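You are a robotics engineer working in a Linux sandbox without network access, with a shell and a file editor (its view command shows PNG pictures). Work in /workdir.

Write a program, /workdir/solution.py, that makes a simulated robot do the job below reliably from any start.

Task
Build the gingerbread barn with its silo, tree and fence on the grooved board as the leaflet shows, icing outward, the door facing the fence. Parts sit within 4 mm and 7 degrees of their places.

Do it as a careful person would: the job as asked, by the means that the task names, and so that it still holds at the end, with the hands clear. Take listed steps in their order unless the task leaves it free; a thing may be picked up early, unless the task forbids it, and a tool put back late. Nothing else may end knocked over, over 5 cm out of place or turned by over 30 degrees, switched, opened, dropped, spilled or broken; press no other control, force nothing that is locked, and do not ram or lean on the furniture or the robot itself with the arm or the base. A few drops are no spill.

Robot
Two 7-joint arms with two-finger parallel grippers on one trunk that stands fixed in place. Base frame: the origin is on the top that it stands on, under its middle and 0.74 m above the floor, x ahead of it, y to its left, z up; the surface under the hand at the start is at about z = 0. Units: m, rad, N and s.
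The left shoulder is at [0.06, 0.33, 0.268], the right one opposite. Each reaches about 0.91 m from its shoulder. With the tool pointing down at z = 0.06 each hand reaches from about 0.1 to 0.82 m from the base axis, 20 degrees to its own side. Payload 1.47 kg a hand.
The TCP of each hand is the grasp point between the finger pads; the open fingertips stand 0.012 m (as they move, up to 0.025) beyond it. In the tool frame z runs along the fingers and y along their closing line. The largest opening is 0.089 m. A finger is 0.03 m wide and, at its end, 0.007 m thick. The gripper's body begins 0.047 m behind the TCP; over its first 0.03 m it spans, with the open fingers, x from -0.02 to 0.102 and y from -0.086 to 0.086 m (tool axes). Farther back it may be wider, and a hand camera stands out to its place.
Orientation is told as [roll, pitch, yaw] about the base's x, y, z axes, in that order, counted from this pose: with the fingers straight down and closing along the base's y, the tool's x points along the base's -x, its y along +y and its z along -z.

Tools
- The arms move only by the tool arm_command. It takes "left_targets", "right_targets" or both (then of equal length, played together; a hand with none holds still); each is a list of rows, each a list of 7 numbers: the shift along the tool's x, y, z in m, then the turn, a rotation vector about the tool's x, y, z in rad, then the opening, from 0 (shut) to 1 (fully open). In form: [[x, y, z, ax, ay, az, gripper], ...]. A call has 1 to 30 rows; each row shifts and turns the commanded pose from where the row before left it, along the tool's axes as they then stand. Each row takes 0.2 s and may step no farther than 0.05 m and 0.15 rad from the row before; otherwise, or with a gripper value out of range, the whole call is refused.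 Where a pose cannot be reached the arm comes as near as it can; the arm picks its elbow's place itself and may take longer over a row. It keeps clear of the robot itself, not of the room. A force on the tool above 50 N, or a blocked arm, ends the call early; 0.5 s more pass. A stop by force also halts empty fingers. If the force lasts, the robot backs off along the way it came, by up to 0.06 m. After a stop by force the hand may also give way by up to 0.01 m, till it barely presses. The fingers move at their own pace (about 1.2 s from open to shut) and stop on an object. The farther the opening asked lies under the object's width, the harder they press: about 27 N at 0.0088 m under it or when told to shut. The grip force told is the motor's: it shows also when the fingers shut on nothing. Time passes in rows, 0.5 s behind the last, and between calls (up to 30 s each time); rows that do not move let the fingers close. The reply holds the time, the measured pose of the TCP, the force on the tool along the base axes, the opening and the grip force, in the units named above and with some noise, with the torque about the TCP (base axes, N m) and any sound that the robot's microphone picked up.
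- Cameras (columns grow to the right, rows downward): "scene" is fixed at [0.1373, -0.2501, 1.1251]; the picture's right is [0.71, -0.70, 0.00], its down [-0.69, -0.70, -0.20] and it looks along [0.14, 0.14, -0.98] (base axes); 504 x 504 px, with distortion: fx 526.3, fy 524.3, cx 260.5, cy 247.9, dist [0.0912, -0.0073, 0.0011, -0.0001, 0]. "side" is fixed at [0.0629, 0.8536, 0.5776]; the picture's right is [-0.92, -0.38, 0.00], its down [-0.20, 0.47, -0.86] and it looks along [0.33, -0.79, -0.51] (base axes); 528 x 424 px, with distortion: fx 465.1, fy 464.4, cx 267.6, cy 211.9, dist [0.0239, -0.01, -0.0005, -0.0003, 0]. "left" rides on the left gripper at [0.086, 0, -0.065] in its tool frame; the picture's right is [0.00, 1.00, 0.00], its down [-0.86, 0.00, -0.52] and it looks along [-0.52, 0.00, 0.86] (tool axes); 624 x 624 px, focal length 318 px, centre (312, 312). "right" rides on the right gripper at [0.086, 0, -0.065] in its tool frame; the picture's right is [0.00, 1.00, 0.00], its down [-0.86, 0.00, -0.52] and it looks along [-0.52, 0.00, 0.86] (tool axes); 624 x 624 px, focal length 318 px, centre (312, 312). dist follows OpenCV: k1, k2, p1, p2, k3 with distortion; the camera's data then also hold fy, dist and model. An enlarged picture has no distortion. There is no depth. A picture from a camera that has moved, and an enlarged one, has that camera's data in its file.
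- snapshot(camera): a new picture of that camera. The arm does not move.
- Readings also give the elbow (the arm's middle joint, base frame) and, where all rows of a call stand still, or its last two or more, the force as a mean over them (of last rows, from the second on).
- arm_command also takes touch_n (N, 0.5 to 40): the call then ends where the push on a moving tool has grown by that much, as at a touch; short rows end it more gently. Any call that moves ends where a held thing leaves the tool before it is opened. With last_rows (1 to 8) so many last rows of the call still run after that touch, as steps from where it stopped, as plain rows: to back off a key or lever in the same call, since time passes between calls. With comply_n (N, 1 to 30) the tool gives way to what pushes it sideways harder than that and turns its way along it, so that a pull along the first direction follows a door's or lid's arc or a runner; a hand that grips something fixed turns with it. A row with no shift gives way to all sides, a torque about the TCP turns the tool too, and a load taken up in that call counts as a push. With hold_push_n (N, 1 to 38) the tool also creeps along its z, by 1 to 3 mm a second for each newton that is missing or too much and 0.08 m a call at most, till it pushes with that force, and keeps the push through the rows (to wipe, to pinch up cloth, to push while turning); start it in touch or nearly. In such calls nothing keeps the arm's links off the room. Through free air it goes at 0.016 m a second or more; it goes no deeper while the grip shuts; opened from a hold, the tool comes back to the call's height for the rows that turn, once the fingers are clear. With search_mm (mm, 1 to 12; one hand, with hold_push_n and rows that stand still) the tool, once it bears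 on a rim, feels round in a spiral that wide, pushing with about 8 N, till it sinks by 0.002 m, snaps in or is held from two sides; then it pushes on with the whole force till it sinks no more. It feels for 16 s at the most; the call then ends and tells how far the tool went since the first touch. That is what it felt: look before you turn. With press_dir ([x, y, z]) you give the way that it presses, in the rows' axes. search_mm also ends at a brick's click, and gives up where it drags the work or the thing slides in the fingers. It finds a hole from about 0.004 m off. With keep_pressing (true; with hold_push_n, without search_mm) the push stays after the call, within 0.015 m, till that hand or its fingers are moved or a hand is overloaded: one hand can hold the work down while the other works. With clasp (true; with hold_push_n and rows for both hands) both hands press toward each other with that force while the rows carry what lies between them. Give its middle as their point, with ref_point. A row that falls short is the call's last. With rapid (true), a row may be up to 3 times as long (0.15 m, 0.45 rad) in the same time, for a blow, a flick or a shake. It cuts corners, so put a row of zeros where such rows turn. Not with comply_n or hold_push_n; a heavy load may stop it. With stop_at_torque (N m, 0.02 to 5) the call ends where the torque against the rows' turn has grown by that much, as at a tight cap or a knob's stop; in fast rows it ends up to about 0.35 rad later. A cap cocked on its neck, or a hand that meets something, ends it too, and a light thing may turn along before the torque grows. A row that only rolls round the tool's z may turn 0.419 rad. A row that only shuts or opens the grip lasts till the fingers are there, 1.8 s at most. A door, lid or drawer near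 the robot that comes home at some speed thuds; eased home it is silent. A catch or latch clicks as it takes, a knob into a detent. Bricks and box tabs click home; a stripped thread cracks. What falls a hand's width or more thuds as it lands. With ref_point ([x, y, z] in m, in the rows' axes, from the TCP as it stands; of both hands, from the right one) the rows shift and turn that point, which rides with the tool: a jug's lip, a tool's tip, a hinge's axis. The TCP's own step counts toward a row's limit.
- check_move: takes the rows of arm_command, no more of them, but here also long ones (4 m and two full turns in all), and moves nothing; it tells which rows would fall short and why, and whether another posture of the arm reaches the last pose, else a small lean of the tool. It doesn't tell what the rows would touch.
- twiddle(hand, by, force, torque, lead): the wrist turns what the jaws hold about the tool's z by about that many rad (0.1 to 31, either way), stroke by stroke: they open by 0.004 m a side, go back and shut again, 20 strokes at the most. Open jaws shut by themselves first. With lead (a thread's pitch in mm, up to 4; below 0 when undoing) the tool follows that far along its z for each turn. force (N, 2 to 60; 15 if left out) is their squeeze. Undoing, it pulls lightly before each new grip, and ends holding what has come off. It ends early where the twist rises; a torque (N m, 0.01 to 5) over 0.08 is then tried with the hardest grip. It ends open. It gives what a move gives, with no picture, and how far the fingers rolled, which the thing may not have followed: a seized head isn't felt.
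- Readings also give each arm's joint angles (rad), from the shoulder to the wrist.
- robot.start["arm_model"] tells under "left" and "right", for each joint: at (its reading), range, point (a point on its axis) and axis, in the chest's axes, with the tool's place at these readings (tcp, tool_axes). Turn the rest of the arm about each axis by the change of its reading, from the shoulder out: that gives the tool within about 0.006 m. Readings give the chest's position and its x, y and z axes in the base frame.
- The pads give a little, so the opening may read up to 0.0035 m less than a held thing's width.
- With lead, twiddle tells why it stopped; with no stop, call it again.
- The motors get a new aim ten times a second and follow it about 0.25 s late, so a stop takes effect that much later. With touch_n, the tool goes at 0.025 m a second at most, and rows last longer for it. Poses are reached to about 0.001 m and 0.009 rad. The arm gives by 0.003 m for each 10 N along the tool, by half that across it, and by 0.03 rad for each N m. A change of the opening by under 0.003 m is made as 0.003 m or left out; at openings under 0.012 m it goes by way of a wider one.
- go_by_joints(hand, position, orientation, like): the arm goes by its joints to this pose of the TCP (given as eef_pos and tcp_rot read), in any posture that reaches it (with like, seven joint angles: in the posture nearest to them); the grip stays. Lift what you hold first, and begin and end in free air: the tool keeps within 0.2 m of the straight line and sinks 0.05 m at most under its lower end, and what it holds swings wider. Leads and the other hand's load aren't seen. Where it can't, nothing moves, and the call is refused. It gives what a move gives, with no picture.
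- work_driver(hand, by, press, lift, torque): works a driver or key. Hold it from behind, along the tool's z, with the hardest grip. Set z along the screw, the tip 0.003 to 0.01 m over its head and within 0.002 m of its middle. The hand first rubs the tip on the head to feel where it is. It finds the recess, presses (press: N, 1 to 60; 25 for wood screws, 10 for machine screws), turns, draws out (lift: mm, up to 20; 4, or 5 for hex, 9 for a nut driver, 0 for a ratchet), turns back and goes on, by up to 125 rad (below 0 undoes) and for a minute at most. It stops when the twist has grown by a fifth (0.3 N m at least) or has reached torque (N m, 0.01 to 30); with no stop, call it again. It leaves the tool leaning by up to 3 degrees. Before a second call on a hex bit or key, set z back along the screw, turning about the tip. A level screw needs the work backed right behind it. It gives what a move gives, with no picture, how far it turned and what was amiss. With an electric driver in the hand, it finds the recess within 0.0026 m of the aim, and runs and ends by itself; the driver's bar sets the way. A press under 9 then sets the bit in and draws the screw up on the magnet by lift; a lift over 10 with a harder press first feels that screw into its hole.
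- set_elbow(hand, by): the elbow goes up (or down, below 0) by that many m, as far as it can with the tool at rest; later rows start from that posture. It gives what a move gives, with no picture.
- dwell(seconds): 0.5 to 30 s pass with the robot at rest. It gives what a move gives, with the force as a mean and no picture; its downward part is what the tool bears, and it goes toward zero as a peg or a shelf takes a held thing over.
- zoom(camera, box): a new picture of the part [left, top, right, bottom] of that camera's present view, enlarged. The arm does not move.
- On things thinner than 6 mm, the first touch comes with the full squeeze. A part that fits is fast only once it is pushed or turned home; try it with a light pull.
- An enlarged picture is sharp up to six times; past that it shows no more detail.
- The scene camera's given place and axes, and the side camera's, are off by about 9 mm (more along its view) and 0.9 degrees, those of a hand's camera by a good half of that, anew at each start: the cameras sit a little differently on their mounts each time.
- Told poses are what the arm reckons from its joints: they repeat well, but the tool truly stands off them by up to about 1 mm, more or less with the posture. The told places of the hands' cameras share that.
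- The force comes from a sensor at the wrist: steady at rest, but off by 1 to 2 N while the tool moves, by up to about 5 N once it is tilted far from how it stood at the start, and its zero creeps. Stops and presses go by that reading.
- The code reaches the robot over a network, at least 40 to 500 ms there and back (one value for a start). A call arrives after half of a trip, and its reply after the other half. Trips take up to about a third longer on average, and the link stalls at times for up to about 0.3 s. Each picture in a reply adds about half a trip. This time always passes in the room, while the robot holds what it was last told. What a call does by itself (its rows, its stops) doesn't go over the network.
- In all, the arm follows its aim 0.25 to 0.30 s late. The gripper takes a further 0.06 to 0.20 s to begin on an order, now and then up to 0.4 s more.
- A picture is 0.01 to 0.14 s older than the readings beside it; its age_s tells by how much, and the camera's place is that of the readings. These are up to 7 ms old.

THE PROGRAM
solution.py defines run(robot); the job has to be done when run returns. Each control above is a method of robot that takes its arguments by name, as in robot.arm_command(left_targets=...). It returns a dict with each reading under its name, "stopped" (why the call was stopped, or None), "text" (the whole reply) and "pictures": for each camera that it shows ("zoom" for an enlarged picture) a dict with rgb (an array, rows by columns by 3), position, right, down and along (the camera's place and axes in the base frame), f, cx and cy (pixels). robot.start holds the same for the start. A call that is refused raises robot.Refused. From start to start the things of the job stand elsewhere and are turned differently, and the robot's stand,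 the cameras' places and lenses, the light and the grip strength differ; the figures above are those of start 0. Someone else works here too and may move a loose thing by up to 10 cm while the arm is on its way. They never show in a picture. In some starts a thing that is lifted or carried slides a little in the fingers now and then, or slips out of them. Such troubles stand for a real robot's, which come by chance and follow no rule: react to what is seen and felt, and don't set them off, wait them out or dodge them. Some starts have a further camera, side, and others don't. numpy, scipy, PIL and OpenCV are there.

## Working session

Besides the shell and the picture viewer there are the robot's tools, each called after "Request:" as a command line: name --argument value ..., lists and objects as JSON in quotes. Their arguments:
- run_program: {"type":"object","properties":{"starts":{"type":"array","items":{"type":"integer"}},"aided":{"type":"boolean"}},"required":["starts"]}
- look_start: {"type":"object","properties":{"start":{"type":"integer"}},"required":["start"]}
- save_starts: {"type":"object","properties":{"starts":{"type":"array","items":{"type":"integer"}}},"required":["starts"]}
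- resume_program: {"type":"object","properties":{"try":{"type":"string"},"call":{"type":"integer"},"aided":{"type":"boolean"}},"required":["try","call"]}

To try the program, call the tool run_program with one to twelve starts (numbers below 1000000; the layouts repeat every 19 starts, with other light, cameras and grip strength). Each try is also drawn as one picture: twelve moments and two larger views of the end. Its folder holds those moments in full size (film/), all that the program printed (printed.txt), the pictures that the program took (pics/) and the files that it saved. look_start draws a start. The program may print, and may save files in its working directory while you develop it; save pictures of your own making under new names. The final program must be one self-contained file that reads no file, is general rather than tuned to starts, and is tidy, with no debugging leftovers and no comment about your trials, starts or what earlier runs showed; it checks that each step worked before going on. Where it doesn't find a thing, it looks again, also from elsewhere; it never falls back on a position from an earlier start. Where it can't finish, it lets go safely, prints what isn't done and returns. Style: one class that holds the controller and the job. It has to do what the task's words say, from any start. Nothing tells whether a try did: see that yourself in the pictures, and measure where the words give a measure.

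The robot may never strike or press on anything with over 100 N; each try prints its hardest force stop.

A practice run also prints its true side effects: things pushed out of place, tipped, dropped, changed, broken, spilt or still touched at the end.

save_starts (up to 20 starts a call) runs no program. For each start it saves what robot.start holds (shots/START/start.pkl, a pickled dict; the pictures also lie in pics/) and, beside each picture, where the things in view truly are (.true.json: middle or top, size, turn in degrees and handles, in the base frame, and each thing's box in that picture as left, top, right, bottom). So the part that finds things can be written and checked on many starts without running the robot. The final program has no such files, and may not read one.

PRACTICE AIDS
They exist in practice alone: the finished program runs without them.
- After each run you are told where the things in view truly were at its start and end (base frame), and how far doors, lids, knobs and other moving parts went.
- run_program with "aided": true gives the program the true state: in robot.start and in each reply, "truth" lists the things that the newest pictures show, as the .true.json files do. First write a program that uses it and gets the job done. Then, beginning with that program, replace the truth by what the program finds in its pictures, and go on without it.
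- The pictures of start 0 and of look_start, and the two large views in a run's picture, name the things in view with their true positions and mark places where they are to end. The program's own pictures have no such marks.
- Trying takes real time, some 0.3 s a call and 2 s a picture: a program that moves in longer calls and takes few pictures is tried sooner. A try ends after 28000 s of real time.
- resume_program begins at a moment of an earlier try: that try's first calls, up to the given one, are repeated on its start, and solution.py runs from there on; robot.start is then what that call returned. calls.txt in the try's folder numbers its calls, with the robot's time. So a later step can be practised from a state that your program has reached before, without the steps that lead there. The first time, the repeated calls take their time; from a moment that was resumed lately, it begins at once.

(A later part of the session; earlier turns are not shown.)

```bash
cd /workdir; sed -n 520,1020p dev/main.py
```

```text
            pixels = np.clip(self.project(lens, cloud), 0, width)
            side = int(np.clip(np.ptp(pixels, axis=0).max(), width / 6, width))
        if side > 0.9 * width:
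            picture = self.robot.snapshot(camera=hand)["pictures"][hand]
        else:
            left, top = np.clip((pixels.min(0) + pixels.max(0) - side) / 2, 0, width - side).astype(int).tolist()
            picture = self.robot.zoom(camera=hand, box=[left, top, left + side, top + side])["pictures"]["zoom"]
        axes = np.c_[picture["right"], picture["down"], picture["along"]] @ self.nominal_mount[:3, :3].T
        tool[:3, :3] = Rotation.from_matrix(axes).as_matrix()
        view = self.make_view(hand, picture, tool @ self.mount[hand])
        view.hand, view.tool, view.fingers = hand, tool, self.hand_model(self.opening(hand))
        return view

    def screens(self, view, thing=None):
        """The shapes, with their poses, that may hide a thing in a view."""
        others = [(t.shape, t.pose) for t in self.things if t is not thing and t.pose is not None]
        return others + ([(view.fingers, view.tool)] if view.hand else [])

    def outline(self, view, thing, pose):
        """The thing's edge points that should show: their paints, places, outward and running directions."""
        shape, eye = thing.shape, apply(inv(pose), view.pose[:3, 3])
        rays = unit(eye - shape.points)
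        facing, other = (rays * shape.first).sum(1), (rays * shape.second).sum(1)
        creased = thing.kind == "board"
        chosen = np.flatnonzero((shape.first[:, 2] > 0.9) & (facing > 0) if creased else facing * other < 0)
        points, rays, first, second = shape.points[chosen], rays[chosen], shape.first[chosen], shape.second[chosen]
        across = unit(np.cross(shape.along[chosen], rays))
        across *= np.sign((across * (second + first * (facing[chosen] * other[chosen] < 0)[:, None])).sum(1))[:, None]
        if creased:
            shown = ~blocked(shape, points + 2e-4 * first, eye, 1e-5)
        else:
            backed = blocked(shape, points + 8e-4 * across - 0.2 * rays, eye)
            ringed = backed & ~blocked(shape, points + 8e-4 * across, eye)
            shown = np.where(shape.paints[chosen] == "icing", ringed, ~backed)
            rounding = ((first + second) * across).sum(1) / (1 + (first * second).sum(1)) - 1
            points = points - shape.bevel * rounding[:, None] * across
        points, across, rays = apply(pose, points), across @ pose[:3, :3].T, rays @ pose[:3, :3].T
        pixels = self.project(view, points)
        shown &= ((pixels > 3) & (pixels < view.size - 4)).all(1)
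        for screen, place in self.screens(view, thing):
            sight = apply(place, screen.middle) - points
            near = shown & (norm(np.cross(sight, rays), axis=1) < screen.radius + 0.003)
            if near.any():
                behind = 0.3 * (screen.paint == shape.paint)
                for side in (-1e-3, 1e-3):
                    probe = points[near] + side * across[near] - behind * rays[near]
                    shown[near] &= ~blocked(screen, apply(inv(place), probe), apply(inv(place), view.pose[:3, 3]))
        chosen = chosen[shown]
        return shape.paints[chosen], points[shown], across[shown], shape.along[chosen] @ pose[:3, :3].T

    def measure(self, view, thing, pose, reach):
        """For each outline point: place, outward direction, offset of the edge seen there, and trust in it."""
        paints, points, across, along = self.outline(view, thing, pose)
        if len(points) == 0:
            return points, across, np.zeros(0), np.zeros(0)
        pixels = self.project(view, points)
        tangent = unit(self.project(view, points + 1e-4 * along) - pixels)
        normal = tangent[:, ::-1] * (-1, 1)
        scale = ((self.project(view, points + 1e-4 * across) - pixels) * normal).sum(1) / 1e-4
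        normal, scale = normal * np.sign(scale)[:, None], np.maximum(np.abs(scale), 1)
        half = int(np.clip(reach * np.median(scale), 3, 90)) + 4
        steps = np.arange(-half, half + 1)
        line = pixels[:, None] + steps[None, :, None] * normal[:, None]
        strips = [cv2.remap(view.rgb, (line + k * tangent[:, None]).astype(np.float32), None, cv2.INTER_LINEAR,
                            borderMode=cv2.BORDER_REPLICATE) for k in (-1.5, 0, 1.5)]
        colours, hues = sum(strips) / 3, [self.hues(view, strip) for strip in strips]
        slope = norm(colours[:, 4:-2] - colours[:, 2:-4], axis=2)
        likeness = sum(hue[paint] * (paints == paint)[:, None] for hue, paint in product(hues, set(paints))) / 3
        drop = np.clip(likeness[:, :-6] - likeness[:, 6:], 0, 1)
        crest = np.zeros(slope.shape, bool)
        crest[:, 1:-1] = (slope[:, 1:-1] >= slope[:, :-2]) & (slope[:, 1:-1] > slope[:, 2:])
        merit = crest * np.sqrt(slope * drop) * np.exp(-0.5 * (steps[3:-3] / np.maximum(reach * scale, 2)[:, None]) ** 2)
        row, best = np.arange(len(points)), np.clip(merit.argmax(1), 1, slope.shape[1] - 2)
        before, top, after = slope[row, best - 1], slope[row, best], slope[row, best + 1]
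        fine = np.clip(0.5 * (before - after) / np.minimum(before - 2 * top + after, -1e-6), -1, 1)
        trust = crest[row, best] * ramp(drop[row, best], 0.05, 0.3) * ramp(top, 4, 20)
        return points, across, (steps[3:-3][best] + fine) / scale, trust

    @staticmethod
    def levers(points, across, pose):
        """How far each edge point goes outward as a frame shifts along and turns about its own axes."""
        return np.c_[across @ pose[:3, :3], np.cross(points - pose[:3, 3], across) @ pose[:3, :3]]

    @staticmethod
    def solve(levers, offsets, trust, reach, spread, so_far):
        """The robust least-squares step, held toward the first guess as tightly as the spread says."""
        step, hold = np.zeros(len(spread)), np.asarray(spread, float) ** -2
        for _ in range(8):
            weights = trust / (1 + ((offsets - levers @ step) / (0.4 * reach)) ** 2) ** 2 / 5e-4 ** 2
            step = np.linalg.solve(levers.T @ (levers * weights[:, None]) + np.diag(hold),
                                   levers.T @ (weights * offsets) - hold * so_far)
        return step

    def fit(self, views, thing, pose, spread, reach=0.006, pivot=None, squash=0.0):
        """Fits the thing's outline to the pictures; gives its pose and the share of the outline that agrees.

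        The spread tells how far the pivot may shift and turn, and how much the thing may be squashed along its y.
        """
        pivot = pose if pivot is None else pivot
        inside, total = inv(pivot) @ pose, np.append(np.zeros(6), squash)
        for span in np.geomspace(max(reach, 0.002), 0.001, 7):
            now = pivot @ frame(total[:3], total[3:6])
            squashed = now @ np.diag([1, 1 + np.clip(total[6], -0.3, 0.3), 1, 1]) @ inside
            found = [self.measure(view, thing, squashed, span) for view in views]
            points, across, offsets, trust = (np.concatenate(column) for column in zip(*found))
            levers = np.c_[self.levers(points, across, now), (across @ now[:3, 1]) * apply(inv(now), points)[:, 1]]
            step = self.solve(levers, offsets, trust, span, spread, total)
            total += step
        slack = max(6e-4, 0.8 * norm(pose[:3, 3] - views[0].pose[:3, 3]) / views[0].f)
        agree = (trust > 0.3) & (np.abs(offsets - levers @ step) < slack)
        return pivot @ frame(total[:3], total[3:6]) @ inside, agree.sum() / max(len(agree), 25)

    def in_sight(self, views, thing):
        """Whether enough of a thing's outline should show to judge it by."""
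        return sum(len(self.outline(view, thing, thing.pose)[1]) for view in views) > 40

    def visit(self, hand, points, stands, distance):
        """Takes a picture of the points from the first stand that is free; a stand is heading, bearing and slant."""
        for yaw, bearing, slant in stands:
            eye = points.mean(0) + distance * apply(spot(yaw=bearing, pitch=slant), UP)
            pose = spot(yaw=yaw, pitch=-max(0, slant - 30 * DEG)) @ TOOL_DOWN
            pose[:3, 3] = eye - pose[:3, :3] @ self.mount[hand][:3, 3]
            skin = apply(pose, self.hand_model(89).skin)
            free = self.headroom(skin) > 0.02 and skin[:, 2].min() > CLEAR_HEIGHT - 0.01
            way = self.way_to(hand, pose) if free and self.strain(hand, pose, 0.24) < 10 else None
            if way and self.attempt(lambda: self.move(hand, way)):
                return self.look(hand, points, 0.025)
        return None

    def close_ups(self, points, bearings, distance=0.27):
        """Slanted pictures of the points from about these bearings, by the hand that has the easier way."""
        for hand in sorted(HANDS, key=lambda h: abs(norm(points.mean(0)[:2] - self.shoulder[h]) - 0.4)):
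            self.make_room(hand)
            self.grip[hand] = 1.0
            views = [self.visit(hand, points, [(bearing + (180 + turn) * DEG, bearing + aside * DEG, slant * DEG)
                                               for slant in (36, 24, 48) for aside in (0, 30, -30, 55, -55)
                                               for turn in (aside, aside + 40, aside - 40)], distance)
                     for bearing in bearings]
            views = [view for view in views if view]
            if len(views) > 1:
                break
        return views

    def calibrate(self, hand):
        """Finds how the camera sits on the hand, from pictures of the board from all round."""
        self.make_room(hand)
        base, views = self.azimuth(hand, self.board.pose), []
        plan = [(40, 50, 0.32), (100, -40, 0.40), (160, 60, 0.33), (205, -70, 0.39), (260, 40, 0.38), (320, -60, 0.33)]
        for wrist, aside, distance in plan if self.wrist(hand) < np.pi else plan[::-1]:
            stands = [(base + wrist * DEG, base + (wrist + 180 + turn) * DEG, slant * DEG)
                      for slant in (28, 15) for turn in (aside, -aside, 0)]
            views.append(self.visit(hand, apply(self.board.pose, self.board.shape.solids[0]), stands, distance))
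        views = [view for view in views if view]
        if len(views) < 3:
            raise Trouble(f"the {hand} camera cannot get round the board")
        self.adjust_mount(hand, views)

    def adjust_mount(self, hand, views):
        """Fits the camera's mount and the board's pose to all the pictures together."""
        board = self.board
        first_pose, first_mount, total = frame(-board.pose[2, 3] * UP) @ board.pose, self.mount[hand], np.zeros(12)
        spread = [0.02, 0.02, 0.0003, 1e-4, 1e-4, 0.1] + [0.006] * 3 + [0.012] * 3
        for span in np.geomspace(0.016, 0.001, 14):
            pose, levers, offsets, trusts = first_pose @ frame(total[:3], total[3:6]), [], [], []
            for view in views:
                view.pose = view.tool @ first_mount @ frame(total[6:9], total[9:])
                points, across, offset, trust = self.measure(view, board, pose, span)
                levers.append(np.c_[self.levers(points, across, pose), -self.levers(points, across, view.pose)])
                offsets.append(offset)
                trusts.append(trust)
            offsets, trusts = np.concatenate(offsets), np.concatenate(trusts)
            total += self.solve(np.vstack(levers), offsets, 0.2 * trusts, span, spread, total)
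        agreement = np.mean((trusts > 0.3) & (np.abs(offsets) < 6e-4))
        self.note("calibrated", hand, len(views), agreement, total)
        if agreement < 0.5:
            raise Trouble(f"the {hand} camera's pictures of the board do not agree")
        self.mount[hand] = first_mount @ frame(total[6:9], total[9:])
        self.calibrated.add(hand)
        self.shift(board, first_pose @ frame(total[:3], total[3:6]))
        board.anchor = board.pose

    def note(self, *words):
        pass

    # ------------------------------------------------------------------ finding

    def silhouettes(self, view, placed):
        """A mask of the pixels that the shapes cover; placed lists shapes with their poses."""
        mask = np.zeros(view.size[::-1], np.uint8)
        for shape, pose in placed:
            for solid in shape.solids:
                points = apply(pose, solid)
                if ((points - view.pose[:3, 3]) @ view.pose[:3, 2]).min() > 0.005:
                    cv2.fillConvexPoly(mask, cv2.convexHull(self.project(view, points).round().astype(np.int32)), 1)
        return mask

    def pixel_values(self, view, image, points):
        """The image's value where each point shows; zero outside the picture."""
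        pixels = np.clip(np.round(self.project(view, points)), -1, view.size).astype(int)
        return np.pad(image, (0, 1))[pixels[..., 1], pixels[..., 0]]

    def evidence(self, view, thing):
        """From -1 to 1 for each pixel: whether it shows the thing's material, where nothing else explains that."""
        kernel = np.ones([1 + 2 * int(np.ceil(0.003 * view.f / view.pose[2, 3]))] * 2)
        paint, hues = thing.shape.paint, self.hues(view, view.rgb)
        warm, yellow, white = hues["warm"], hues["yellow"], hues["white"]
        regions = {"biscuit": np.maximum.reduce([ramp(warm - 0.6 * yellow, 0.03, 0.07), hues["biscuit"],
                                                 hues["green"] * (thing.kind != "silo")]),
                   "white": ramp(white, 0.25, 0.4) * ramp(np.hypot(warm, yellow), 0.25, 0.15),
                   "blue": ramp(warm + yellow, 0.3, 0.1) * ramp(white, 0.5, 0.35), "red": hues["red"]}
        likeness = cv2.morphologyEx(regions[paint].astype(np.float32), cv2.MORPH_CLOSE, kernel)
        excuse = regions[{"rack": "biscuit", "rest": "white"}[thing.kind]] if paint == "blue" else 0
        alike = (paint, "red", "black", "white" if paint == "blue" else paint)
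        known = self.silhouettes(view, [screen for screen in self.screens(view, thing) if screen[0].paint in alike])
        return np.where(cv2.dilate(known, kernel), 0, likeness - (1 - likeness) * (1 - excuse))

    def gather(self, views, maps, shape, poses):
        """How much evidence the shape's silhouette covers at each pose; a view that is blocked counts little."""
        axes = poses[:, :3, :3].transpose(0, 2, 1)
        points, normals = shape.patches @ axes + poses[:, None, :3, 3], shape.normals @ axes
        gathered = 0
        for view, evidence in zip(views, maps):
            facing = np.maximum(normals @ unit(view.pose[:3, 3] - points.mean(1))[..., None], 0)[..., 0]
            gathered += np.maximum((facing * self.pixel_values(view, evidence, points)).mean(1), -0.1 * facing.mean(1))
        return gathered

    def guesses(self, views, maps, shape, heights, attitudes, barred):
        """Poses of a shape in the cells where the evidence for it stands out most, but for the barred ones."""
        places = np.array([np.dstack([CELLS, np.full(MAP_SIZE, height)]) for height in heights])
        values = np.array([self.pixel_values(view, image, places) for view, image in zip(views, maps)])
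< truncated lines 231-272 >
...                (norm(CELLS - MAST, axis=2) < 0.2) * (shape.paint == "blue"))
            poses = self.hunt(views, maps, shape, poses, [0.008, 0.008, 0, 0, 0, 0.25], 2)
            candidates = [(pose @ spot(yaw=turn), None) for pose in poses for turn in (0, np.pi)[:1 + (thing is self.board)]]
        best = 0.35 if shape.paint in ("blue", "white") else 0.2
        spread = [0.01, 0.01, 0.0003, 0.02 if thing.kind in PLATES else 0.002, 0.002, 0.1, 1e-4]
        for pose, base in candidates:
            chosen = self.clearest(views, maps, shape, pose, 1 if thing is self.board else 2)
            pose, support = self.fit(chosen, thing, pose, spread, 0.004 if base else 0.012)
            self.note("found", thing.name, support, pose[:3, 3], heading(pose) / DEG)
            if support > best:
                best, thing.pose, thing.base = support, pose, base
        return thing.pose is not None

    def track_down(self, views, part):
        """Looks for a part that may lie any way up, first round where it was last, and checks it from near by."""
        shape, sway = part.shape, [0.008] * 3 + [0.3] * 3
        attitudes = [spot(yaw=yaw * DEG) @ frame(turn=(roll * DEG, 0, 0)) @ spot(pitch=pitch * DEG)
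                     for yaw in range(0, 180, 45) for roll in range(-90, 90, 45) for pitch in range(0, 360, 60)]
        maps = [self.evidence(view, part) for view in views]
        barred = self.fixtures
        for radius in (0.08, 0.2, 2):
            poses = self.guesses(views, maps, shape, (0.006, 0.022, 0.04, 0.06, 0.085, 0.11), attitudes,
                                 barred | (norm(CELLS - part.last, axis=2) > radius))
            poses = self.hunt(views, maps, shape, poses, sway)
            pose = next((pose for pose in poses if not barred[cells(apply(pose, shape.middle))]), None)
            if pose is None:
                continue
            middle = apply(pose, shape.middle)
            barred = barred | (norm(CELLS - middle[:2], axis=2) < 0.04)
            near = self.close_ups(middle + circle(0.6 * shape.radius + 0.01, 0), np.array([60, 180, 300]) * DEG)
            both = near + self.clearest(views, maps, shape, pose, 3)
            poses = [frame(middle + 0.01 * step) @ attitude @ frame(-shape.middle)
                     for step in np.vstack([np.eye(3), -np.eye(3)]) for attitude in attitudes]
            poses = self.hunt(both, [self.evidence(view, part) for view in both], shape, poses + [pose], sway, 9)
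            fits = [self.fit(near, part, pose, [0.005] * 3 + [0.15] * 3 + [1e-4], 0.008, frame(middle))
                    for pose in poses if near]
            fits = [found for found in fits if apply(found[0], shape.corners)[:, 2].min() > -0.004]
            pose, support = max(fits, key=lambda found: found[1], default=(None, 0))
            self.note("tracked", part.name, len(near), [round(float(found[1]), 2) for found in fits], middle)
            if support > 0.55:
                part.pose, part.base = pose, None
                self.read_icing(near, part)
                if part.kind in ("stick", "silo", "dome"):
                    axis, mark = ((0, 1, 0), 2) if part.kind == "stick" else (UP, 0)
                    spins = [part.pose @ frame(turn=np.multiply(axis, angle * DEG)) for angle in range(360)]
                    part.pose = max(spins, key=lambda spun: spun[2, mark])
                self.note("lies", part.name, apply(part.pose, shape.middle), part.pose[2, :3])
                return True
        return False

    def read_icing(self, views, part):
        """Turns the part's pose the way round that its icing shows, and tells the two gables apart."""
        taken = [t.name for t in self.things if t is not part and t.kind == "gable"]
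        names = [name for name in ICING if name.endswith(part.kind) and name not in taken]
        shape, seen = part.shape, {}
        for view in views:
            points = apply(part.pose, shape.dots + 7e-4 * shape.dot_normals)
            shown = (shape.dot_normals @ part.pose[:3, :3].T * unit(view.pose[:3, 3] - points)).sum(1) > 0.25
            for screen, place in self.screens(view):
                shown &= ~blocked(screen, apply(inv(place), points), apply(inv(place), view.pose[:3, 3]))
            hues = {"any": np.ones(view.size[::-1]), **self.hues(view, view.rgb)}
            for key in ("any", "icing", "green"):
                seen[key] = seen.get(key, 0) + shown * self.pixel_values(view, hues[key], points)
        centre = frame(shape.solids[0].mean(0) * UP)
        turns = np.pi * np.array([(0, 0, 0), (0, 0, 1), (0, 1, 0), (1, 0, 0)])[:2 if part.kind == "gable" else 4]
        choices = []
        for name, flip in product(names, [centre @ frame(turn=turn) @ inv(centre) for turn in turns]) if views else ():
            colour, low, high = ICING[name]
            local = apply(flip, shape.dots) / MM
            inside = ((local > low) & (local < high)).all(1)
            merit = np.where(inside, seen[colour] - 0.06 * seen["any"], -seen["icing"] - seen["green"]).sum()
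            choices.append((round(merit + 1e-3 * (part.pose @ flip)[2, 2], 6), name, part.pose @ flip, seen[colour][inside].sum()))
        _, part.name, part.pose, amount = max(choices, key=lambda c: c[0], default=(0, part.name, part.pose, 0))
        part.read = amount > 5
        self.note("icing", part.name, amount, [round(c[0]) for c in choices])

    def carve(self, views):
        """Maps how high things other than the kit may stand: space is free where wood or the kit shows through it."""
        clear = []
        for view in views:
            wood = (np.abs(self.chroma(view.rgb) - view.cast - WOOD) < (0.07, 0.16)).all(2)
            kit = self.silhouettes(view, [(t.shape, t.pose) for t in self.things if t.pose is not None])
            mask = cv2.dilate(kit, np.ones((9, 9))) | wood
            clear.append(cv2.morphologyEx(cv2.morphologyEx(mask, cv2.MORPH_CLOSE, np.ones((3, 3))), cv2.MORPH_OPEN, np.ones((7, 7)))
                         * (1 - self.silhouettes(view, [(view.fingers, view.tool)] if view.hand else [])))
        solid = np.min([norm(CELLS - post, axis=2) for post in (*self.shoulder.values(), (0, 0))], axis=0) > 0.12
        self.heights = np.zeros(MAP_SIZE)
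        for level, height in enumerate(np.arange(0.01, 0.35, 0.015)):
            points = np.dstack([CELLS, np.full(MAP_SIZE, height)])
            solid &= sum(self.pixel_values(view, mask, points) for view, mask in zip(views, clear)) < 1 + (level < 8)
            if level == 0:
                solid = binary_opening(solid, np.ones((4, 4)))
            self.heights[solid] = height + 0.015
            solid = binary_dilation(solid) if level < 6 else solid
        self.heights = grey_closing(self.heights, (5, 5))

    # ------------------------------------------------------------------ the kit

    def shift(self, thing, pose):
        """Gives a thing a new pose; what stands on it goes along."""
        for other in self.things:
            if other.base is thing and other.pose is not None:
                other.pose = pose @ inv(thing.pose) @ other.pose
        thing.pose = pose

    @staticmethod
    def lose(part, pose):
        """Forgets where a part is, but for the place to start looking from."""
        part.pose, part.base, part.seat, part.lost, part.last = None, None, None, True, pose[:2, 3]

    def corners(self, thing):
        return apply(thing.pose, thing.shape.corners)

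    def refine(self, views, thing, reach=0.006):
        """Fits a thing near where it is thought to be; keeps the pose if the outline agrees."""
        start, lean, give = thing.pose, 0.002, 1e-4
        standing = start[2, 2] > 0.995 and abs(start[2, 3]) < 0.003
        if standing:
            start = spot(*start[:2, 3] / MM, 0, heading(start))
        elif thing.kind in PLATES and abs(start[2, 1]) < 0.2:
            lean, give = 0.02, 0.1
        foot = np.append(start[:2, 3], apply(start, thing.shape.corners)[:, 2].min())
        pose, support = start, -1
        for aside in [np.zeros(3), *circle(0.5 * reach, 0, corners=6)]:
            if support < 0.65:
                found = self.fit(views, thing, frame(aside) @ start, [0.01, 0.01, 0.0003, lean, 0.002, 0.1, give],
                                 reach / 2 if aside.any() else reach, frame(foot + aside, heading(start) * UP))
                pose, support = found if found[1] > support + 0.05 else (pose, support)
        self.note("refine", thing.name, support, (pose[:3, 3] - thing.pose[:3, 3]), turn_of(pose @ inv(thing.pose)))
        found = support > (0.4 if thing.kind in ("board", "rack", "rest", "silo") else 0.55)
        if found:
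            thing.anchor = spot(*pose[:3, 3] / MM, heading(pose)) if standing else pose
            self.shift(thing, thing.anchor)
        return found

    def trim(self, view, seat):
        """Lets a seat's base follow a near picture by a little; gives the share of its outline that agrees."""
        base, place = seat.base, self.where(seat)[:3, 3]
        pose, support = self.fit([view], base, base.pose, [0.001, 0.001] + [1e-5] * 3 + [0.003, 1e-4], 0.002, frame(place))
        self.note("near seat", support, (pose @ seat.pose)[:3, 3] - place, ((pose - base.anchor) @ seat.pose)[:3, 3])
        if support > 0.4 and norm(((pose - base.anchor) @ seat.pose)[:3, 3]) < 0.002:
            self.shift(base, pose)
        return support

    def grasps(self, part, tumbled):
        """Ways to hold a part: the tool in the part's frame, width, opening to come in with, and cost."""
        def ways(base, heights, width, squeeze, spare, yaws, leans, rough=False):
            found = []
            for (shallow, height), yaw, lean in product(enumerate(heights), yaws, (0, *leans, *np.negative(leans))):
                rise, corner = (0, 15.5) if rough else (0.1 * abs(lean), 9.5)
                tips = base @ spot(z=height + rise, yaw=yaw * DEG, pitch=lean * DEG) @ spot(-corner * np.sign(lean))
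                x, y, z = apply(inv(tips), part.shape.skin).T / MM
                between = y[(np.abs(x) < 15.5) & (z > 0)] if width is None else np.array([-width, width]) / 2
                span = np.ptp(between)
                found.append(SimpleNamespace(width=span, squeeze=squeeze, opening=min(span + spare, 88.9), rough=rough,
                                             bite=z[(np.abs(x) < 15.5) & (np.abs(y - between.mean()) < span)].max(initial=6),
                                             cost=abs(lean) / 20 * (not tumbled) + shallow + 2 * (span > 80) + 99 * (span > 86),
                                             pose=tips @ spot(0, between.min() + span / 2, fingertip(span)) @ TOOL_DOWN))
            return found

        all_round = range(0, 360, 30)
        grasps = ways(np.eye(4), *{
            "gable": ((50, 62), 7, 3, 15, (0, 180), (20, 35, 50)),
            "wall": ((24, 32), 7, 3, 15, (0, 180), (20, 35)),
            "tree": ((32, 42), 7, 3, 15, (0, 180), (20, 35)),
            "fence": ((16,), 68, 4.6, 14, (90, 270), (12, 25)),
            "roof": ((8.7,), 20, 3.8, 16, all_round, (15, 28)),
            "stick": ((-4,), 12, 4, 14, (90, 270), (15,)),
            "silo": ((48,), 38, 4.2, 16, all_round, (15, 30, 45, 60)[:3 + tumbled]),
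            "dome": ((7.8,), 40, 5, 16, all_round, (15, 28)),
        }[part.kind])
        for x in (-22, 22) if part.kind == "gable" else ():
            aside = ways(spot(x), (52,), 7, 3, 15, (0, 180), (50, 60))
            grasps += [grasp for grasp in aside if grasp.pose[0, 2] * x < -1]
        if not tumbled:
            return grasps
        for x, z, angle in EDGE_GRIPS.get(part.kind, ()):
            for mirror, face in product((0, np.pi), (-1, 1)):
                base = spot(yaw=mirror) @ spot(x, 3.5 * face, z, 0, -angle * DEG) @ frame(turn=(face * 90 * DEG, 0, 0))
                grasps += ways(base, (1.2,), None, 4.6, 14, (90, 270), (45, 58), True)
        if part.kind in ("wall", "fence"):
            for pitch in (0, np.pi):
                grasps += ways(frame(part.shape.middle) @ spot(pitch=pitch), (-4,), 7, 3, 15, (0, 180), (45,), True)
        if part.kind == "silo":
            for yaw in np.arange(4) * np.pi / 2:
                grasps += ways(spot(z=45, yaw=yaw, pitch=90 * DEG), (-9,), 38, 4.2, 16, (0, 180), (), True)
        if part.kind == "roof":
            for y, pitch in product((-10, 10), (0, np.pi)):
                grasps += ways(spot(0, y, 3.35, 0, pitch), (-2.2, 1), 69.2, 4.6, 10, (90, 270), (45,), True)
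        return grasps

    def seats(self, part):
        """Where the part may go, in the board's frame: pose, way out, and depth of the guided stretch."""
        def seat(pose, depth, turns=(0,), out=UP, lead=0 * UP):
            return [SimpleNamespace(base=self.board, pose=pose @ spot(yaw=turn * DEG), depth=depth * MM, out=out,
                                    lead=lead) for turn in turns]

        def built(kind):
            return [inv(self.board.pose) @ t.pose for t in self.things if t.kind == kind and t.seat and t is not part]

        x, y = BARN
        if part.kind == "gable":
            side = 1 if part.name == "window gable" else -1
            return seat(spot(x, y + side * (GABLE_OFFSET + 0.1), FLOOR, (1 + side) * 90 * DEG), 62 if built("wall") else 12)
        if part.kind == "fence":
            return seat(spot(*FENCE_PLACE, FLOOR), 12, (0, 180))
        if part.kind == "tree":
            return seat(spot(*TREE_PLACE, FLOOR), 12, (0, 180))
        if part.kind == "silo":
            return seat(spot(*SILO_PLACE, FLOOR), 12, range(0, 360, 30))
        if part.kind == "dome":
            top = apply(built("silo")[0], (0, 0, 0.086)) / MM
            return seat(spot(top[0], top[1], FLOOR + 86 - 6.8), 7, range(0, 360, 30))
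        gables = built("gable")
        ridge = np.mean([apply(pose, (0, 0, 0.06)) for pose in gables], axis=0) / MM
        if part.kind == "stick":
            return seat(spot(ridge[0], y, FLOOR + PEAK + 6.2), 8, (0, 180))
        free = [s for s in (-1, 1) if all(s * (pose[0, 3] - x * MM) < 0 for pose in built(part.kind))]
        if part.kind == "wall":
            return [s for side in free for s in seat(spot(x + side * WALL_OFFSET, ridge[1], FLOOR, side * 90 * DEG), 62)]
        slopes = [spot(ridge[0], y, FLOOR + PEAK, (1 - side) * 90 * DEG, PITCH) @ spot(35.6) for side in free]
        return [s for pose in slopes for s in seat(pose, 7, (0, 180), pose[:3, 2], -0.004 * pose[:3, 0])]

    def stations(self, part, tumbled=False):
        """Where the part can stand for a while: free slots of the racks, the rest, or free spots of the table."""
        def station(base, pose):
            return SimpleNamespace(base=base, pose=pose, depth=0.012 if base else 0.004, out=UP, lead=0 * UP)

        shape, on_end = part.shape, [frame(turn=(side * 90 * DEG, 0, 0)) for side in (-1, 1)]
        slotted, loose = ([np.eye(4)], []) if part.kind in HOLDERS else ([], [np.eye(4)])
```

```bash
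cd /workdir; sed -n 1020,1290p dev/main.py
```

```text
        slotted, loose = ([np.eye(4)], []) if part.kind in HOLDERS else ([], [np.eye(4)])
        if tumbled:
            sideways = {"wall": (90, 180, 270), "fence": (90, 180, 270), "gable": (71.5, -71.5)}.get(part.kind, ())
            slotted += [resting(shape, spot(pitch=angle * DEG)) for angle in sideways]
            slotted += [spot(z=59.1) @ turn @ spot(z=-3.35) for turn in on_end if part.kind == "roof"]
            loose += [resting(shape, turn) for turn in on_end if part.kind in (*EDGE_GRIPS, "silo")]
            loose += [spot(z=6)] * (part.kind == "stick")
        slots = [spot(z=20)] if part.kind == "stick" else [spot(0, y, RACK_FLOOR) for y in RACK_SLOTS]
        holders = [t for t in self.things if t.kind == HOLDERS.get(part.kind, "rack") and t.pose is not None]
        stations = [station(holder, slot @ attitude) for holder, slot, attitude in product(holders, slots, slotted)]
        stations = [s for s in stations if self.room(shape, self.where(s), (part, s.base)) > 0.015]
        stations += [station(None, place @ spot(yaw=yaw * DEG) @ attitude) for attitude in loose
                     for place in self.free_spots(part)[:4 if tumbled else 10] for yaw in (0, 90)]
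        return [station(s.base, frame(s.pose[:3, 3]) @ spot(yaw=yaw) @ frame(-s.pose[:3, 3]) @ s.pose)
                for s in stations for yaw in (0, np.pi)]

    def free_spots(self, part):
        """Spots of the table with room for the part, the roomiest and handiest first."""
        disc = make_shape(turned([(part.shape.radius / MM, 0), (part.shape.radius / MM, 20)]), "white", spacing=8)
        spots = [spot(x, y) for x in range(130, 500, 50) for y in range(-600, 601, 50)]
        rooms = [min(self.room(disc, s, (part,)), 0.04 + self.headroom(apply(s, 1.5 * disc.skin)), 0.05,
                     min(norm(s[:2, 3] - base) for base in self.shoulder.values()) - 0.19) for s in spots]
        ranks = [room - 0.05 * norm(s[:2, 3] - (0.33, 0)) for s, room in zip(spots, rooms)]
        return [spots[i] for i in np.argsort(ranks)[::-1] if rooms[i] > 0.01]

    @staticmethod
    def where(seat):
        return seat.pose if seat.base is None else seat.base.pose @ seat.pose

    # ------------------------------------------------------------------ planning

    def room(self, shape, pose, ignored):
        """The least room between a shape at this pose and the things about, but for the ignored ones."""
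        skin = apply(pose, shape.skin)
        least = 1
        for thing in self.things:
            if thing.pose is not None and not any(thing is other for other in ignored):
                local = apply(inv(thing.pose), skin)
                near = norm(local - thing.shape.middle, axis=1) < thing.shape.radius + 0.03
                if near.any():
                    edges = apply(inv(pose) @ thing.pose, thing.shape.points[::3])
                    least = min(least, gap(thing.shape, local[near]).min(), gap(shape, edges).min())
        return least

    def squeeze_cost(self, tool, opening, part, least):
        """A cost for how near the hand comes to the table, to the arms' columns and to anything but the part."""
        hand = self.hand_model(opening)
        skin = apply(tool, hand.skin)
        room = min(skin[:, 2].min(), self.room(hand, tool, (part,)), max(self.headroom(skin), 0.0015))
        column = min(norm(skin[:, :2] - base, axis=1).min() for base in self.shoulder.values())
        return (3 * ramp(room, 0.012, 0) + 12 * ramp(self.headroom(skin), 0.03, -0.09) + 3 * ramp(column, 0.1, 0.07)
                + 100 * (room < least or column < 0.07))

    def strain(self, hand, tool, berth=0.12):
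        """A rough cost for how awkward a pose is for an arm; berth is the least room to leave to the other one."""
        wrist_place = apply(tool, (0, 0, -0.247))[:2]
        radius = norm(wrist_place - self.shoulder[hand])
        other = norm(wrist_place - self.shoulder[HANDS[1 - HANDS.index(hand)]])
        turn = abs(wrap(heading(tool) - self.azimuth(hand, tool)))
        past = self.past_mast(hand, self.azimuth(hand, tool @ spot(z=-247))) / DEG
        if not 0.212 < radius < 0.73 or other < berth or tool[2, 2] > -0.4 or -18 < past < 25 or past > 55:
            return 100
        return (4 * ramp(radius, 0.26, 0.2) + 4 * ramp(radius, 0.55, 0.75) + 2 * ramp(other, 0.24, 0.14)
                + 1.5 * ramp(turn, 0.6, 0) + 6 * (1 + tool[2, 2]) + 10 * (past > 0))

    def hover(self, goal, seat):
        axes = self.where(seat) @ inv(seat.pose)
        return frame(axes[:3, :3] @ seat.out * (seat.depth + 0.016)) @ goal

    def efforts(self, part, pose, grasps, taking):
        """For each hand and grasp, a cost for taking the part from this pose or for leaving it there."""
        efforts = np.array([[self.strain(hand, pose @ grasp.pose) for grasp in grasps] for hand in HANDS])
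        for i in np.flatnonzero(efforts.min(0) < 50):
            tool, grasp = pose @ grasps[i].pose, grasps[i]
            if taking:
                failed = sum(np.allclose(grasp.pose, other) for other in part.tried)
                efforts[:, i] += grasp.cost + 2 * failed + self.squeeze_cost(tool, grasp.opening, part, 0.0005)
            else:
                efforts[:, i] += self.squeeze_cost(tool, min(grasp.width + 8, 88.9), part, -0.004 * (part.kind == "stick"))
        return np.where(efforts < 50, efforts, np.inf)

    def options(self, part, grasps, seats, costs):
        """Every hand, grasp and seat of finite cost, the easiest first."""
        options = []
        for s, h, g in np.argwhere(np.isfinite(costs)):
            take, put = part.pose @ grasps[g].pose, self.where(seats[s]) @ grasps[g].pose
            wrists = [(heading(pose) - self.azimuth(HANDS[h], pose)) % (2 * np.pi) for pose in (take, put)]
            options.append(SimpleNamespace(cost=costs[s, h, g] + 0.15 * abs(wrists[1] - wrists[0]), hand=HANDS[h],
                                           grasp=grasps[g], seat=seats[s], take=take, put=put))
        return sorted(options, key=lambda option: option.cost)

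    def choose(self, part, options):
        """The first of the options that its arm can follow all the way, or None."""
        failures = Counter()
        for option in options:
            hand, key = option.hand, (option.hand, id(option.grasp))
            if len(failures) == 40 or failures[key] >= 4:
                continue
            self.make_room(hand)
            failures[key] += 1
            hover = self.hover(option.put, option.seat)
            round_mast = self.past_mast(hand, self.azimuth(hand, option.take)) > 0
            if round_mast and not self.way_to(hand, hover) or not self.fly(hand, *self.post_over(hand, option.take)):
                continue
            there, wrist = self.route(hand, self.tool(hand), option.take, self.wrist(hand))
            cargo = apply(inv(option.grasp.pose), part.shape.corners)
            onward = [] if round_mast else self.route(hand, option.take, hover, wrist, cargo)[0] + [option.put]
            if self.can_reach(hand, there + onward):
                self.note("plan", part.name, hand, sum(failures.values()) - 1, option.cost, option.grasp.cost * 20)
                return option
            failures[key] += 3 * (not self.can_reach(hand, there))
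        return None

    def plan(self, part, stays):
        """A way to bring the part to its seat, or else to a station from which its seat is easier to get to."""
        tumbled = part.pose[2, 2] < 0.9
        grasps, seats = self.grasps(part, tumbled), self.seats(part)
        here = self.efforts(part, part.pose, grasps, True)
        ends = np.array([self.efforts(part, self.where(seat), grasps, False) for seat in seats])
        ends[..., [grasp.rough for grasp in grasps]] = np.inf
        option = self.choose(part, self.options(part, grasps, seats, here + ends))
        stations = [] if option else [s for s in self.stations(part, tumbled)
                                      if all(norm(self.where(s) - pose) > 0.03 for pose in stays)]
        if stations:
            takes, puts = (np.array([self.efforts(part, self.where(s), grasps, taking) for s in stations])
                           for taking in (True, False))
            onward = ends.min(0)
            for _ in range(4):
                relays = puts + (takes + onward).min((1, 2), keepdims=True) + 3
                onward = np.minimum(onward, relays.min(0))
            option = self.choose(part, self.options(part, grasps, stations, here + relays))
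        if option is None:
            raise Trouble(f"no hand can take the {part.name} to its place")
        return option

    # ------------------------------------------------------------------ handling

    def holding(self, hand):
        return self.readings[hand + "_grasp_force"] > 1.5

    def squeeze(self, hand, part, grasp):
        """Shuts the fingers gently on the part; grips anew where they came down on it too hard."""
        for tried in range(3):
            if tried:
                self.set_opening(hand, grasp.opening)
            self.set_opening(hand, grasp.width - grasp.squeeze + 0.2 * tried)
            self.note("gripped", part.name, self.opening(hand), self.readings[hand + "_grasp_force"])
            if self.readings[hand + "_grasp_force"] < 16:
                break
        if grasp.rough and self.readings[hand + "_grasp_force"] < 4:
            self.set_opening(hand, max(grasp.width - grasp.squeeze - 3.5, 0))
        if abs(self.opening(hand) - grasp.width) > 3 + 3 * grasp.rough or not self.holding(hand):
            self.set_opening(hand, grasp.opening)
            raise Trouble(f"the fingers missed the {part.name}")

    def pick(self, hand, part, grasp):
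        """Looks at the part from just above it, grips it and makes sure that it is held."""
        self.grip[hand] = grasp.opening * MM / FULL_OPENING
        back = fingertip(grasp.opening) + 45 - apply(inv(grasp.pose), part.shape.corners)[:, 2].min() / MM
        above, views, by_faces = part.pose @ grasp.pose @ spot(z=-back), [], grasp.width < 8
        part.lost = True
        part.tried.append(grasp.pose)
        self.travel(hand, above)
        for side in (-1, 1) if by_faces else ():
            aside = frame(0.03 * UP) @ above @ spot(-50, 110 * side)
            way = [frame(0.03 * UP) @ above, aside]
            if not views and self.squeeze_cost(aside, grasp.opening, part, 0.02) < 1 and self.can_reach(hand, way):
                self.move(hand, way)
                views.append(self.look(hand, self.corners(part)))
                self.move(hand, [way[0], above])
        if not self.refine(views + [self.look(hand, self.corners(part))], part):
            raise Trouble(f"the {part.name} is not where it was")
        take = part.pose @ grasp.pose
        self.move(hand, [take @ spot(z=35 - back)])
        self.send(hand, self.rows(hand, [take], 0.005) + self.still(hand, 2), touch_n=6)
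        if norm((inv(take) @ self.tool(hand))[:3, 3]) > 0.003:
            raise Trouble(f"the fingers do not get round the {part.name}")
        held = inv(self.tool(hand)) @ part.pose
        self.squeeze(hand, part, grasp)
        if by_faces:
            normal = inv(grasp.pose)[1, :3] @ held[:3, :3].T
            held = frame(turn=np.cross(normal, (0, 1, 0))) @ held
            held[1, 3] = inv(grasp.pose)[1, 3]
        part.held, part.taken, part.down, part.slide, part.grasp = held, held, -self.tool(hand)[2, :3] * (1, 0, 1), 0, grasp
        part.base, part.seat, part.pose, part.refusals, self.load[hand] = None, None, None, 0, part
        self.move(hand, [frame(0.02 * UP) @ self.tool(hand)], 0.01)

    def look_at_load(self, hand, seat):
        """Measures how the part lies in the fingers and where its seat is; tells whether a plate sits askew."""
        part, target = self.load[hand], self.where(seat)
        if not self.holding(hand):
            raise Trouble(f"the {part.name} slipped out")
        view = self.look(hand, np.vstack([apply(self.tool(hand), self.cargo(hand)), target[:3, 3]]), 0.01)
        by_faces = part.grasp.width < 8
        squash = 0 if by_faces or part.kind in ("stick", "dome") else min((self.opening(hand) + 0.3) / part.grasp.width - 1, 0)

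        def merit(slide):
            pose = view.tool @ np.diag([1, 1 + squash, 1, 1]) @ frame(slide * MM * part.down) @ part.taken
            _, across, offsets, trust = self.measure(view, part, pose, 0.0015)
            weights = 1 + 4 * by_faces * (np.abs(across @ view.tool[:3, 1]) < 0.3)
            return weights @ (2 * trust * ramp(np.abs(offsets), 0.002, 0.0005) - 1), weights.sum()

        merits = {slide: merit(slide) for slide in range(-6, int(min(part.grasp.bite, 40)) + 1)}
        best = max(merits, key=merits.get)
        self.note("slide", part.name, best, merits[best][0], merits[part.slide], squash)
        if abs(best - part.slide) > 2 and merits[best][0] > merits[part.slide][0] + 0.2 * merits[part.slide][1] + 5:
            part.slide = best
            self.note("SLID", part.name, best)
        guess, pivot = view.tool @ frame(part.slide * MM * part.down) @ part.taken, view.tool @ spot(z=12)
        if by_faces:
            spread, pivot = [1e-5, 2e-4, 1e-5, 0.003, 1e-5, 0.003, 0.1], view.tool @ spot(86, 0, -65)
        elif part.slide or part.grasp.rough:
            spread = [0.0015, 0.001, 0.0015, 0.03, 0.08, 0.03, 0.1]
        else:
            spread = [0.0004, 0.0007, 0.0004, 0.01, 0.01, 0.01, 0.1]
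        pose, support = self.fit([view], part, guess, spread, 0.004 + 0.004 * (spread[0] > 0.001), pivot, squash)
        self.note("in hand", part.name, support, (pose[:3, 3] - guess[:3, 3]) @ view.tool[:3, :3],
                  turn_of(pose @ inv(guess)) @ view.tool[:3, :3])
        part.pose = pose if support > 0.5 else guess
        part.held = inv(view.tool) @ part.pose
        if seat.base is not None:
            self.trim(view, seat)
        _, across, offsets, trust = self.measure(view, part, part.pose, 0.006)
        ends = (np.abs(across @ view.tool[:3, 1]) < 0.3) & (trust > 0.3)
        self.note("ends", offsets[ends]) if by_faces else None
        return by_faces and (np.abs(offsets[ends]) > 0.0018).sum() > 2

    def hop(self, part, seat, heights):
        """The sideways shift at which to try a seat next, after stops at these heights; None if all are tried."""
        line, axes = [0, 1, -1, 2, -2, 3, -3], self.where(seat)[:3, :2].T
        if seat.base is not None and seat.base.kind == "rack":
            return line[len(heights)] * MM * seat.base.pose[:3, 1] if len(heights) < 7 else None
        if part.kind == "wall":
            on_rim, wedged, on_gable = np.bincount(np.digitize(heights, (0.014, 0.055)), minlength=3)
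            hopeful = on_rim < 5 and not wedged and on_gable < min(2 * len(part.tried) - 1, 5)
            return np.array([1.1 * line[on_gable], 0.9 * line[on_rim]]) * MM @ axes if hopeful else None
        grid = sorted(((i + j / 2, j * 0.87) for i in range(-3, 4) for j in range(-3, 4)),
                      key=lambda p: np.hypot(p[0], 1.2 * p[1]))
        spacing = 0.7 if part.kind == "silo" else 1.1
        return np.multiply(grid[len(heights)], spacing * MM) @ axes if len(heights) < 19 else None

    def place(self, hand, seat):
        """Lines the held part up over its seat and lowers it; tells whether it came to bear on the bottom."""
        part = self.load[hand]

        def over():
            return self.hover(self.where(seat) @ inv(part.held), seat)

        def level_goal(height, aside=0):
            """The tool as it is turned now, with the part's foot that high over the seat."""
            pose = self.tool(hand)
            foot = self.where(seat)[:3, 3] + aside + lead * (height > 0.0025)
            pose[:3, 3] += foot + height * out - (pose @ part.held)[:3, 3]
            return pose

        axes = (self.where(seat) @ inv(seat.pose))[:3, :3]
        out, lead = axes @ seat.out, axes @ seat.lead
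        self.shift(self.board, self.board.anchor)
        self.travel(hand, frame(0.025 * out) @ over())
        if seat.base is not None:
            view = self.look(hand, self.corners(seat.base))
            if seat.base is not self.board:
                seat.base.anchor = seat.base.pose
                self.refine([view], seat.base, 0.004)
            if self.trim(view, seat) < 0.2 and self.in_sight([view], seat.base) and not part.grasp.rough:
                raise Trouble(f"the {seat.base.name} is not where it was")
        self.look_at_load(hand, seat)
        self.move(hand, [frame(0.015 * out) @ over(), over()], 0.004, touch_n=5)
        heights = []
        while (aside := self.hop(part, seat, heights)) is not None:
            if self.look_at_load(hand, seat) and len(heights) > 2 and seat.base is self.board:
```

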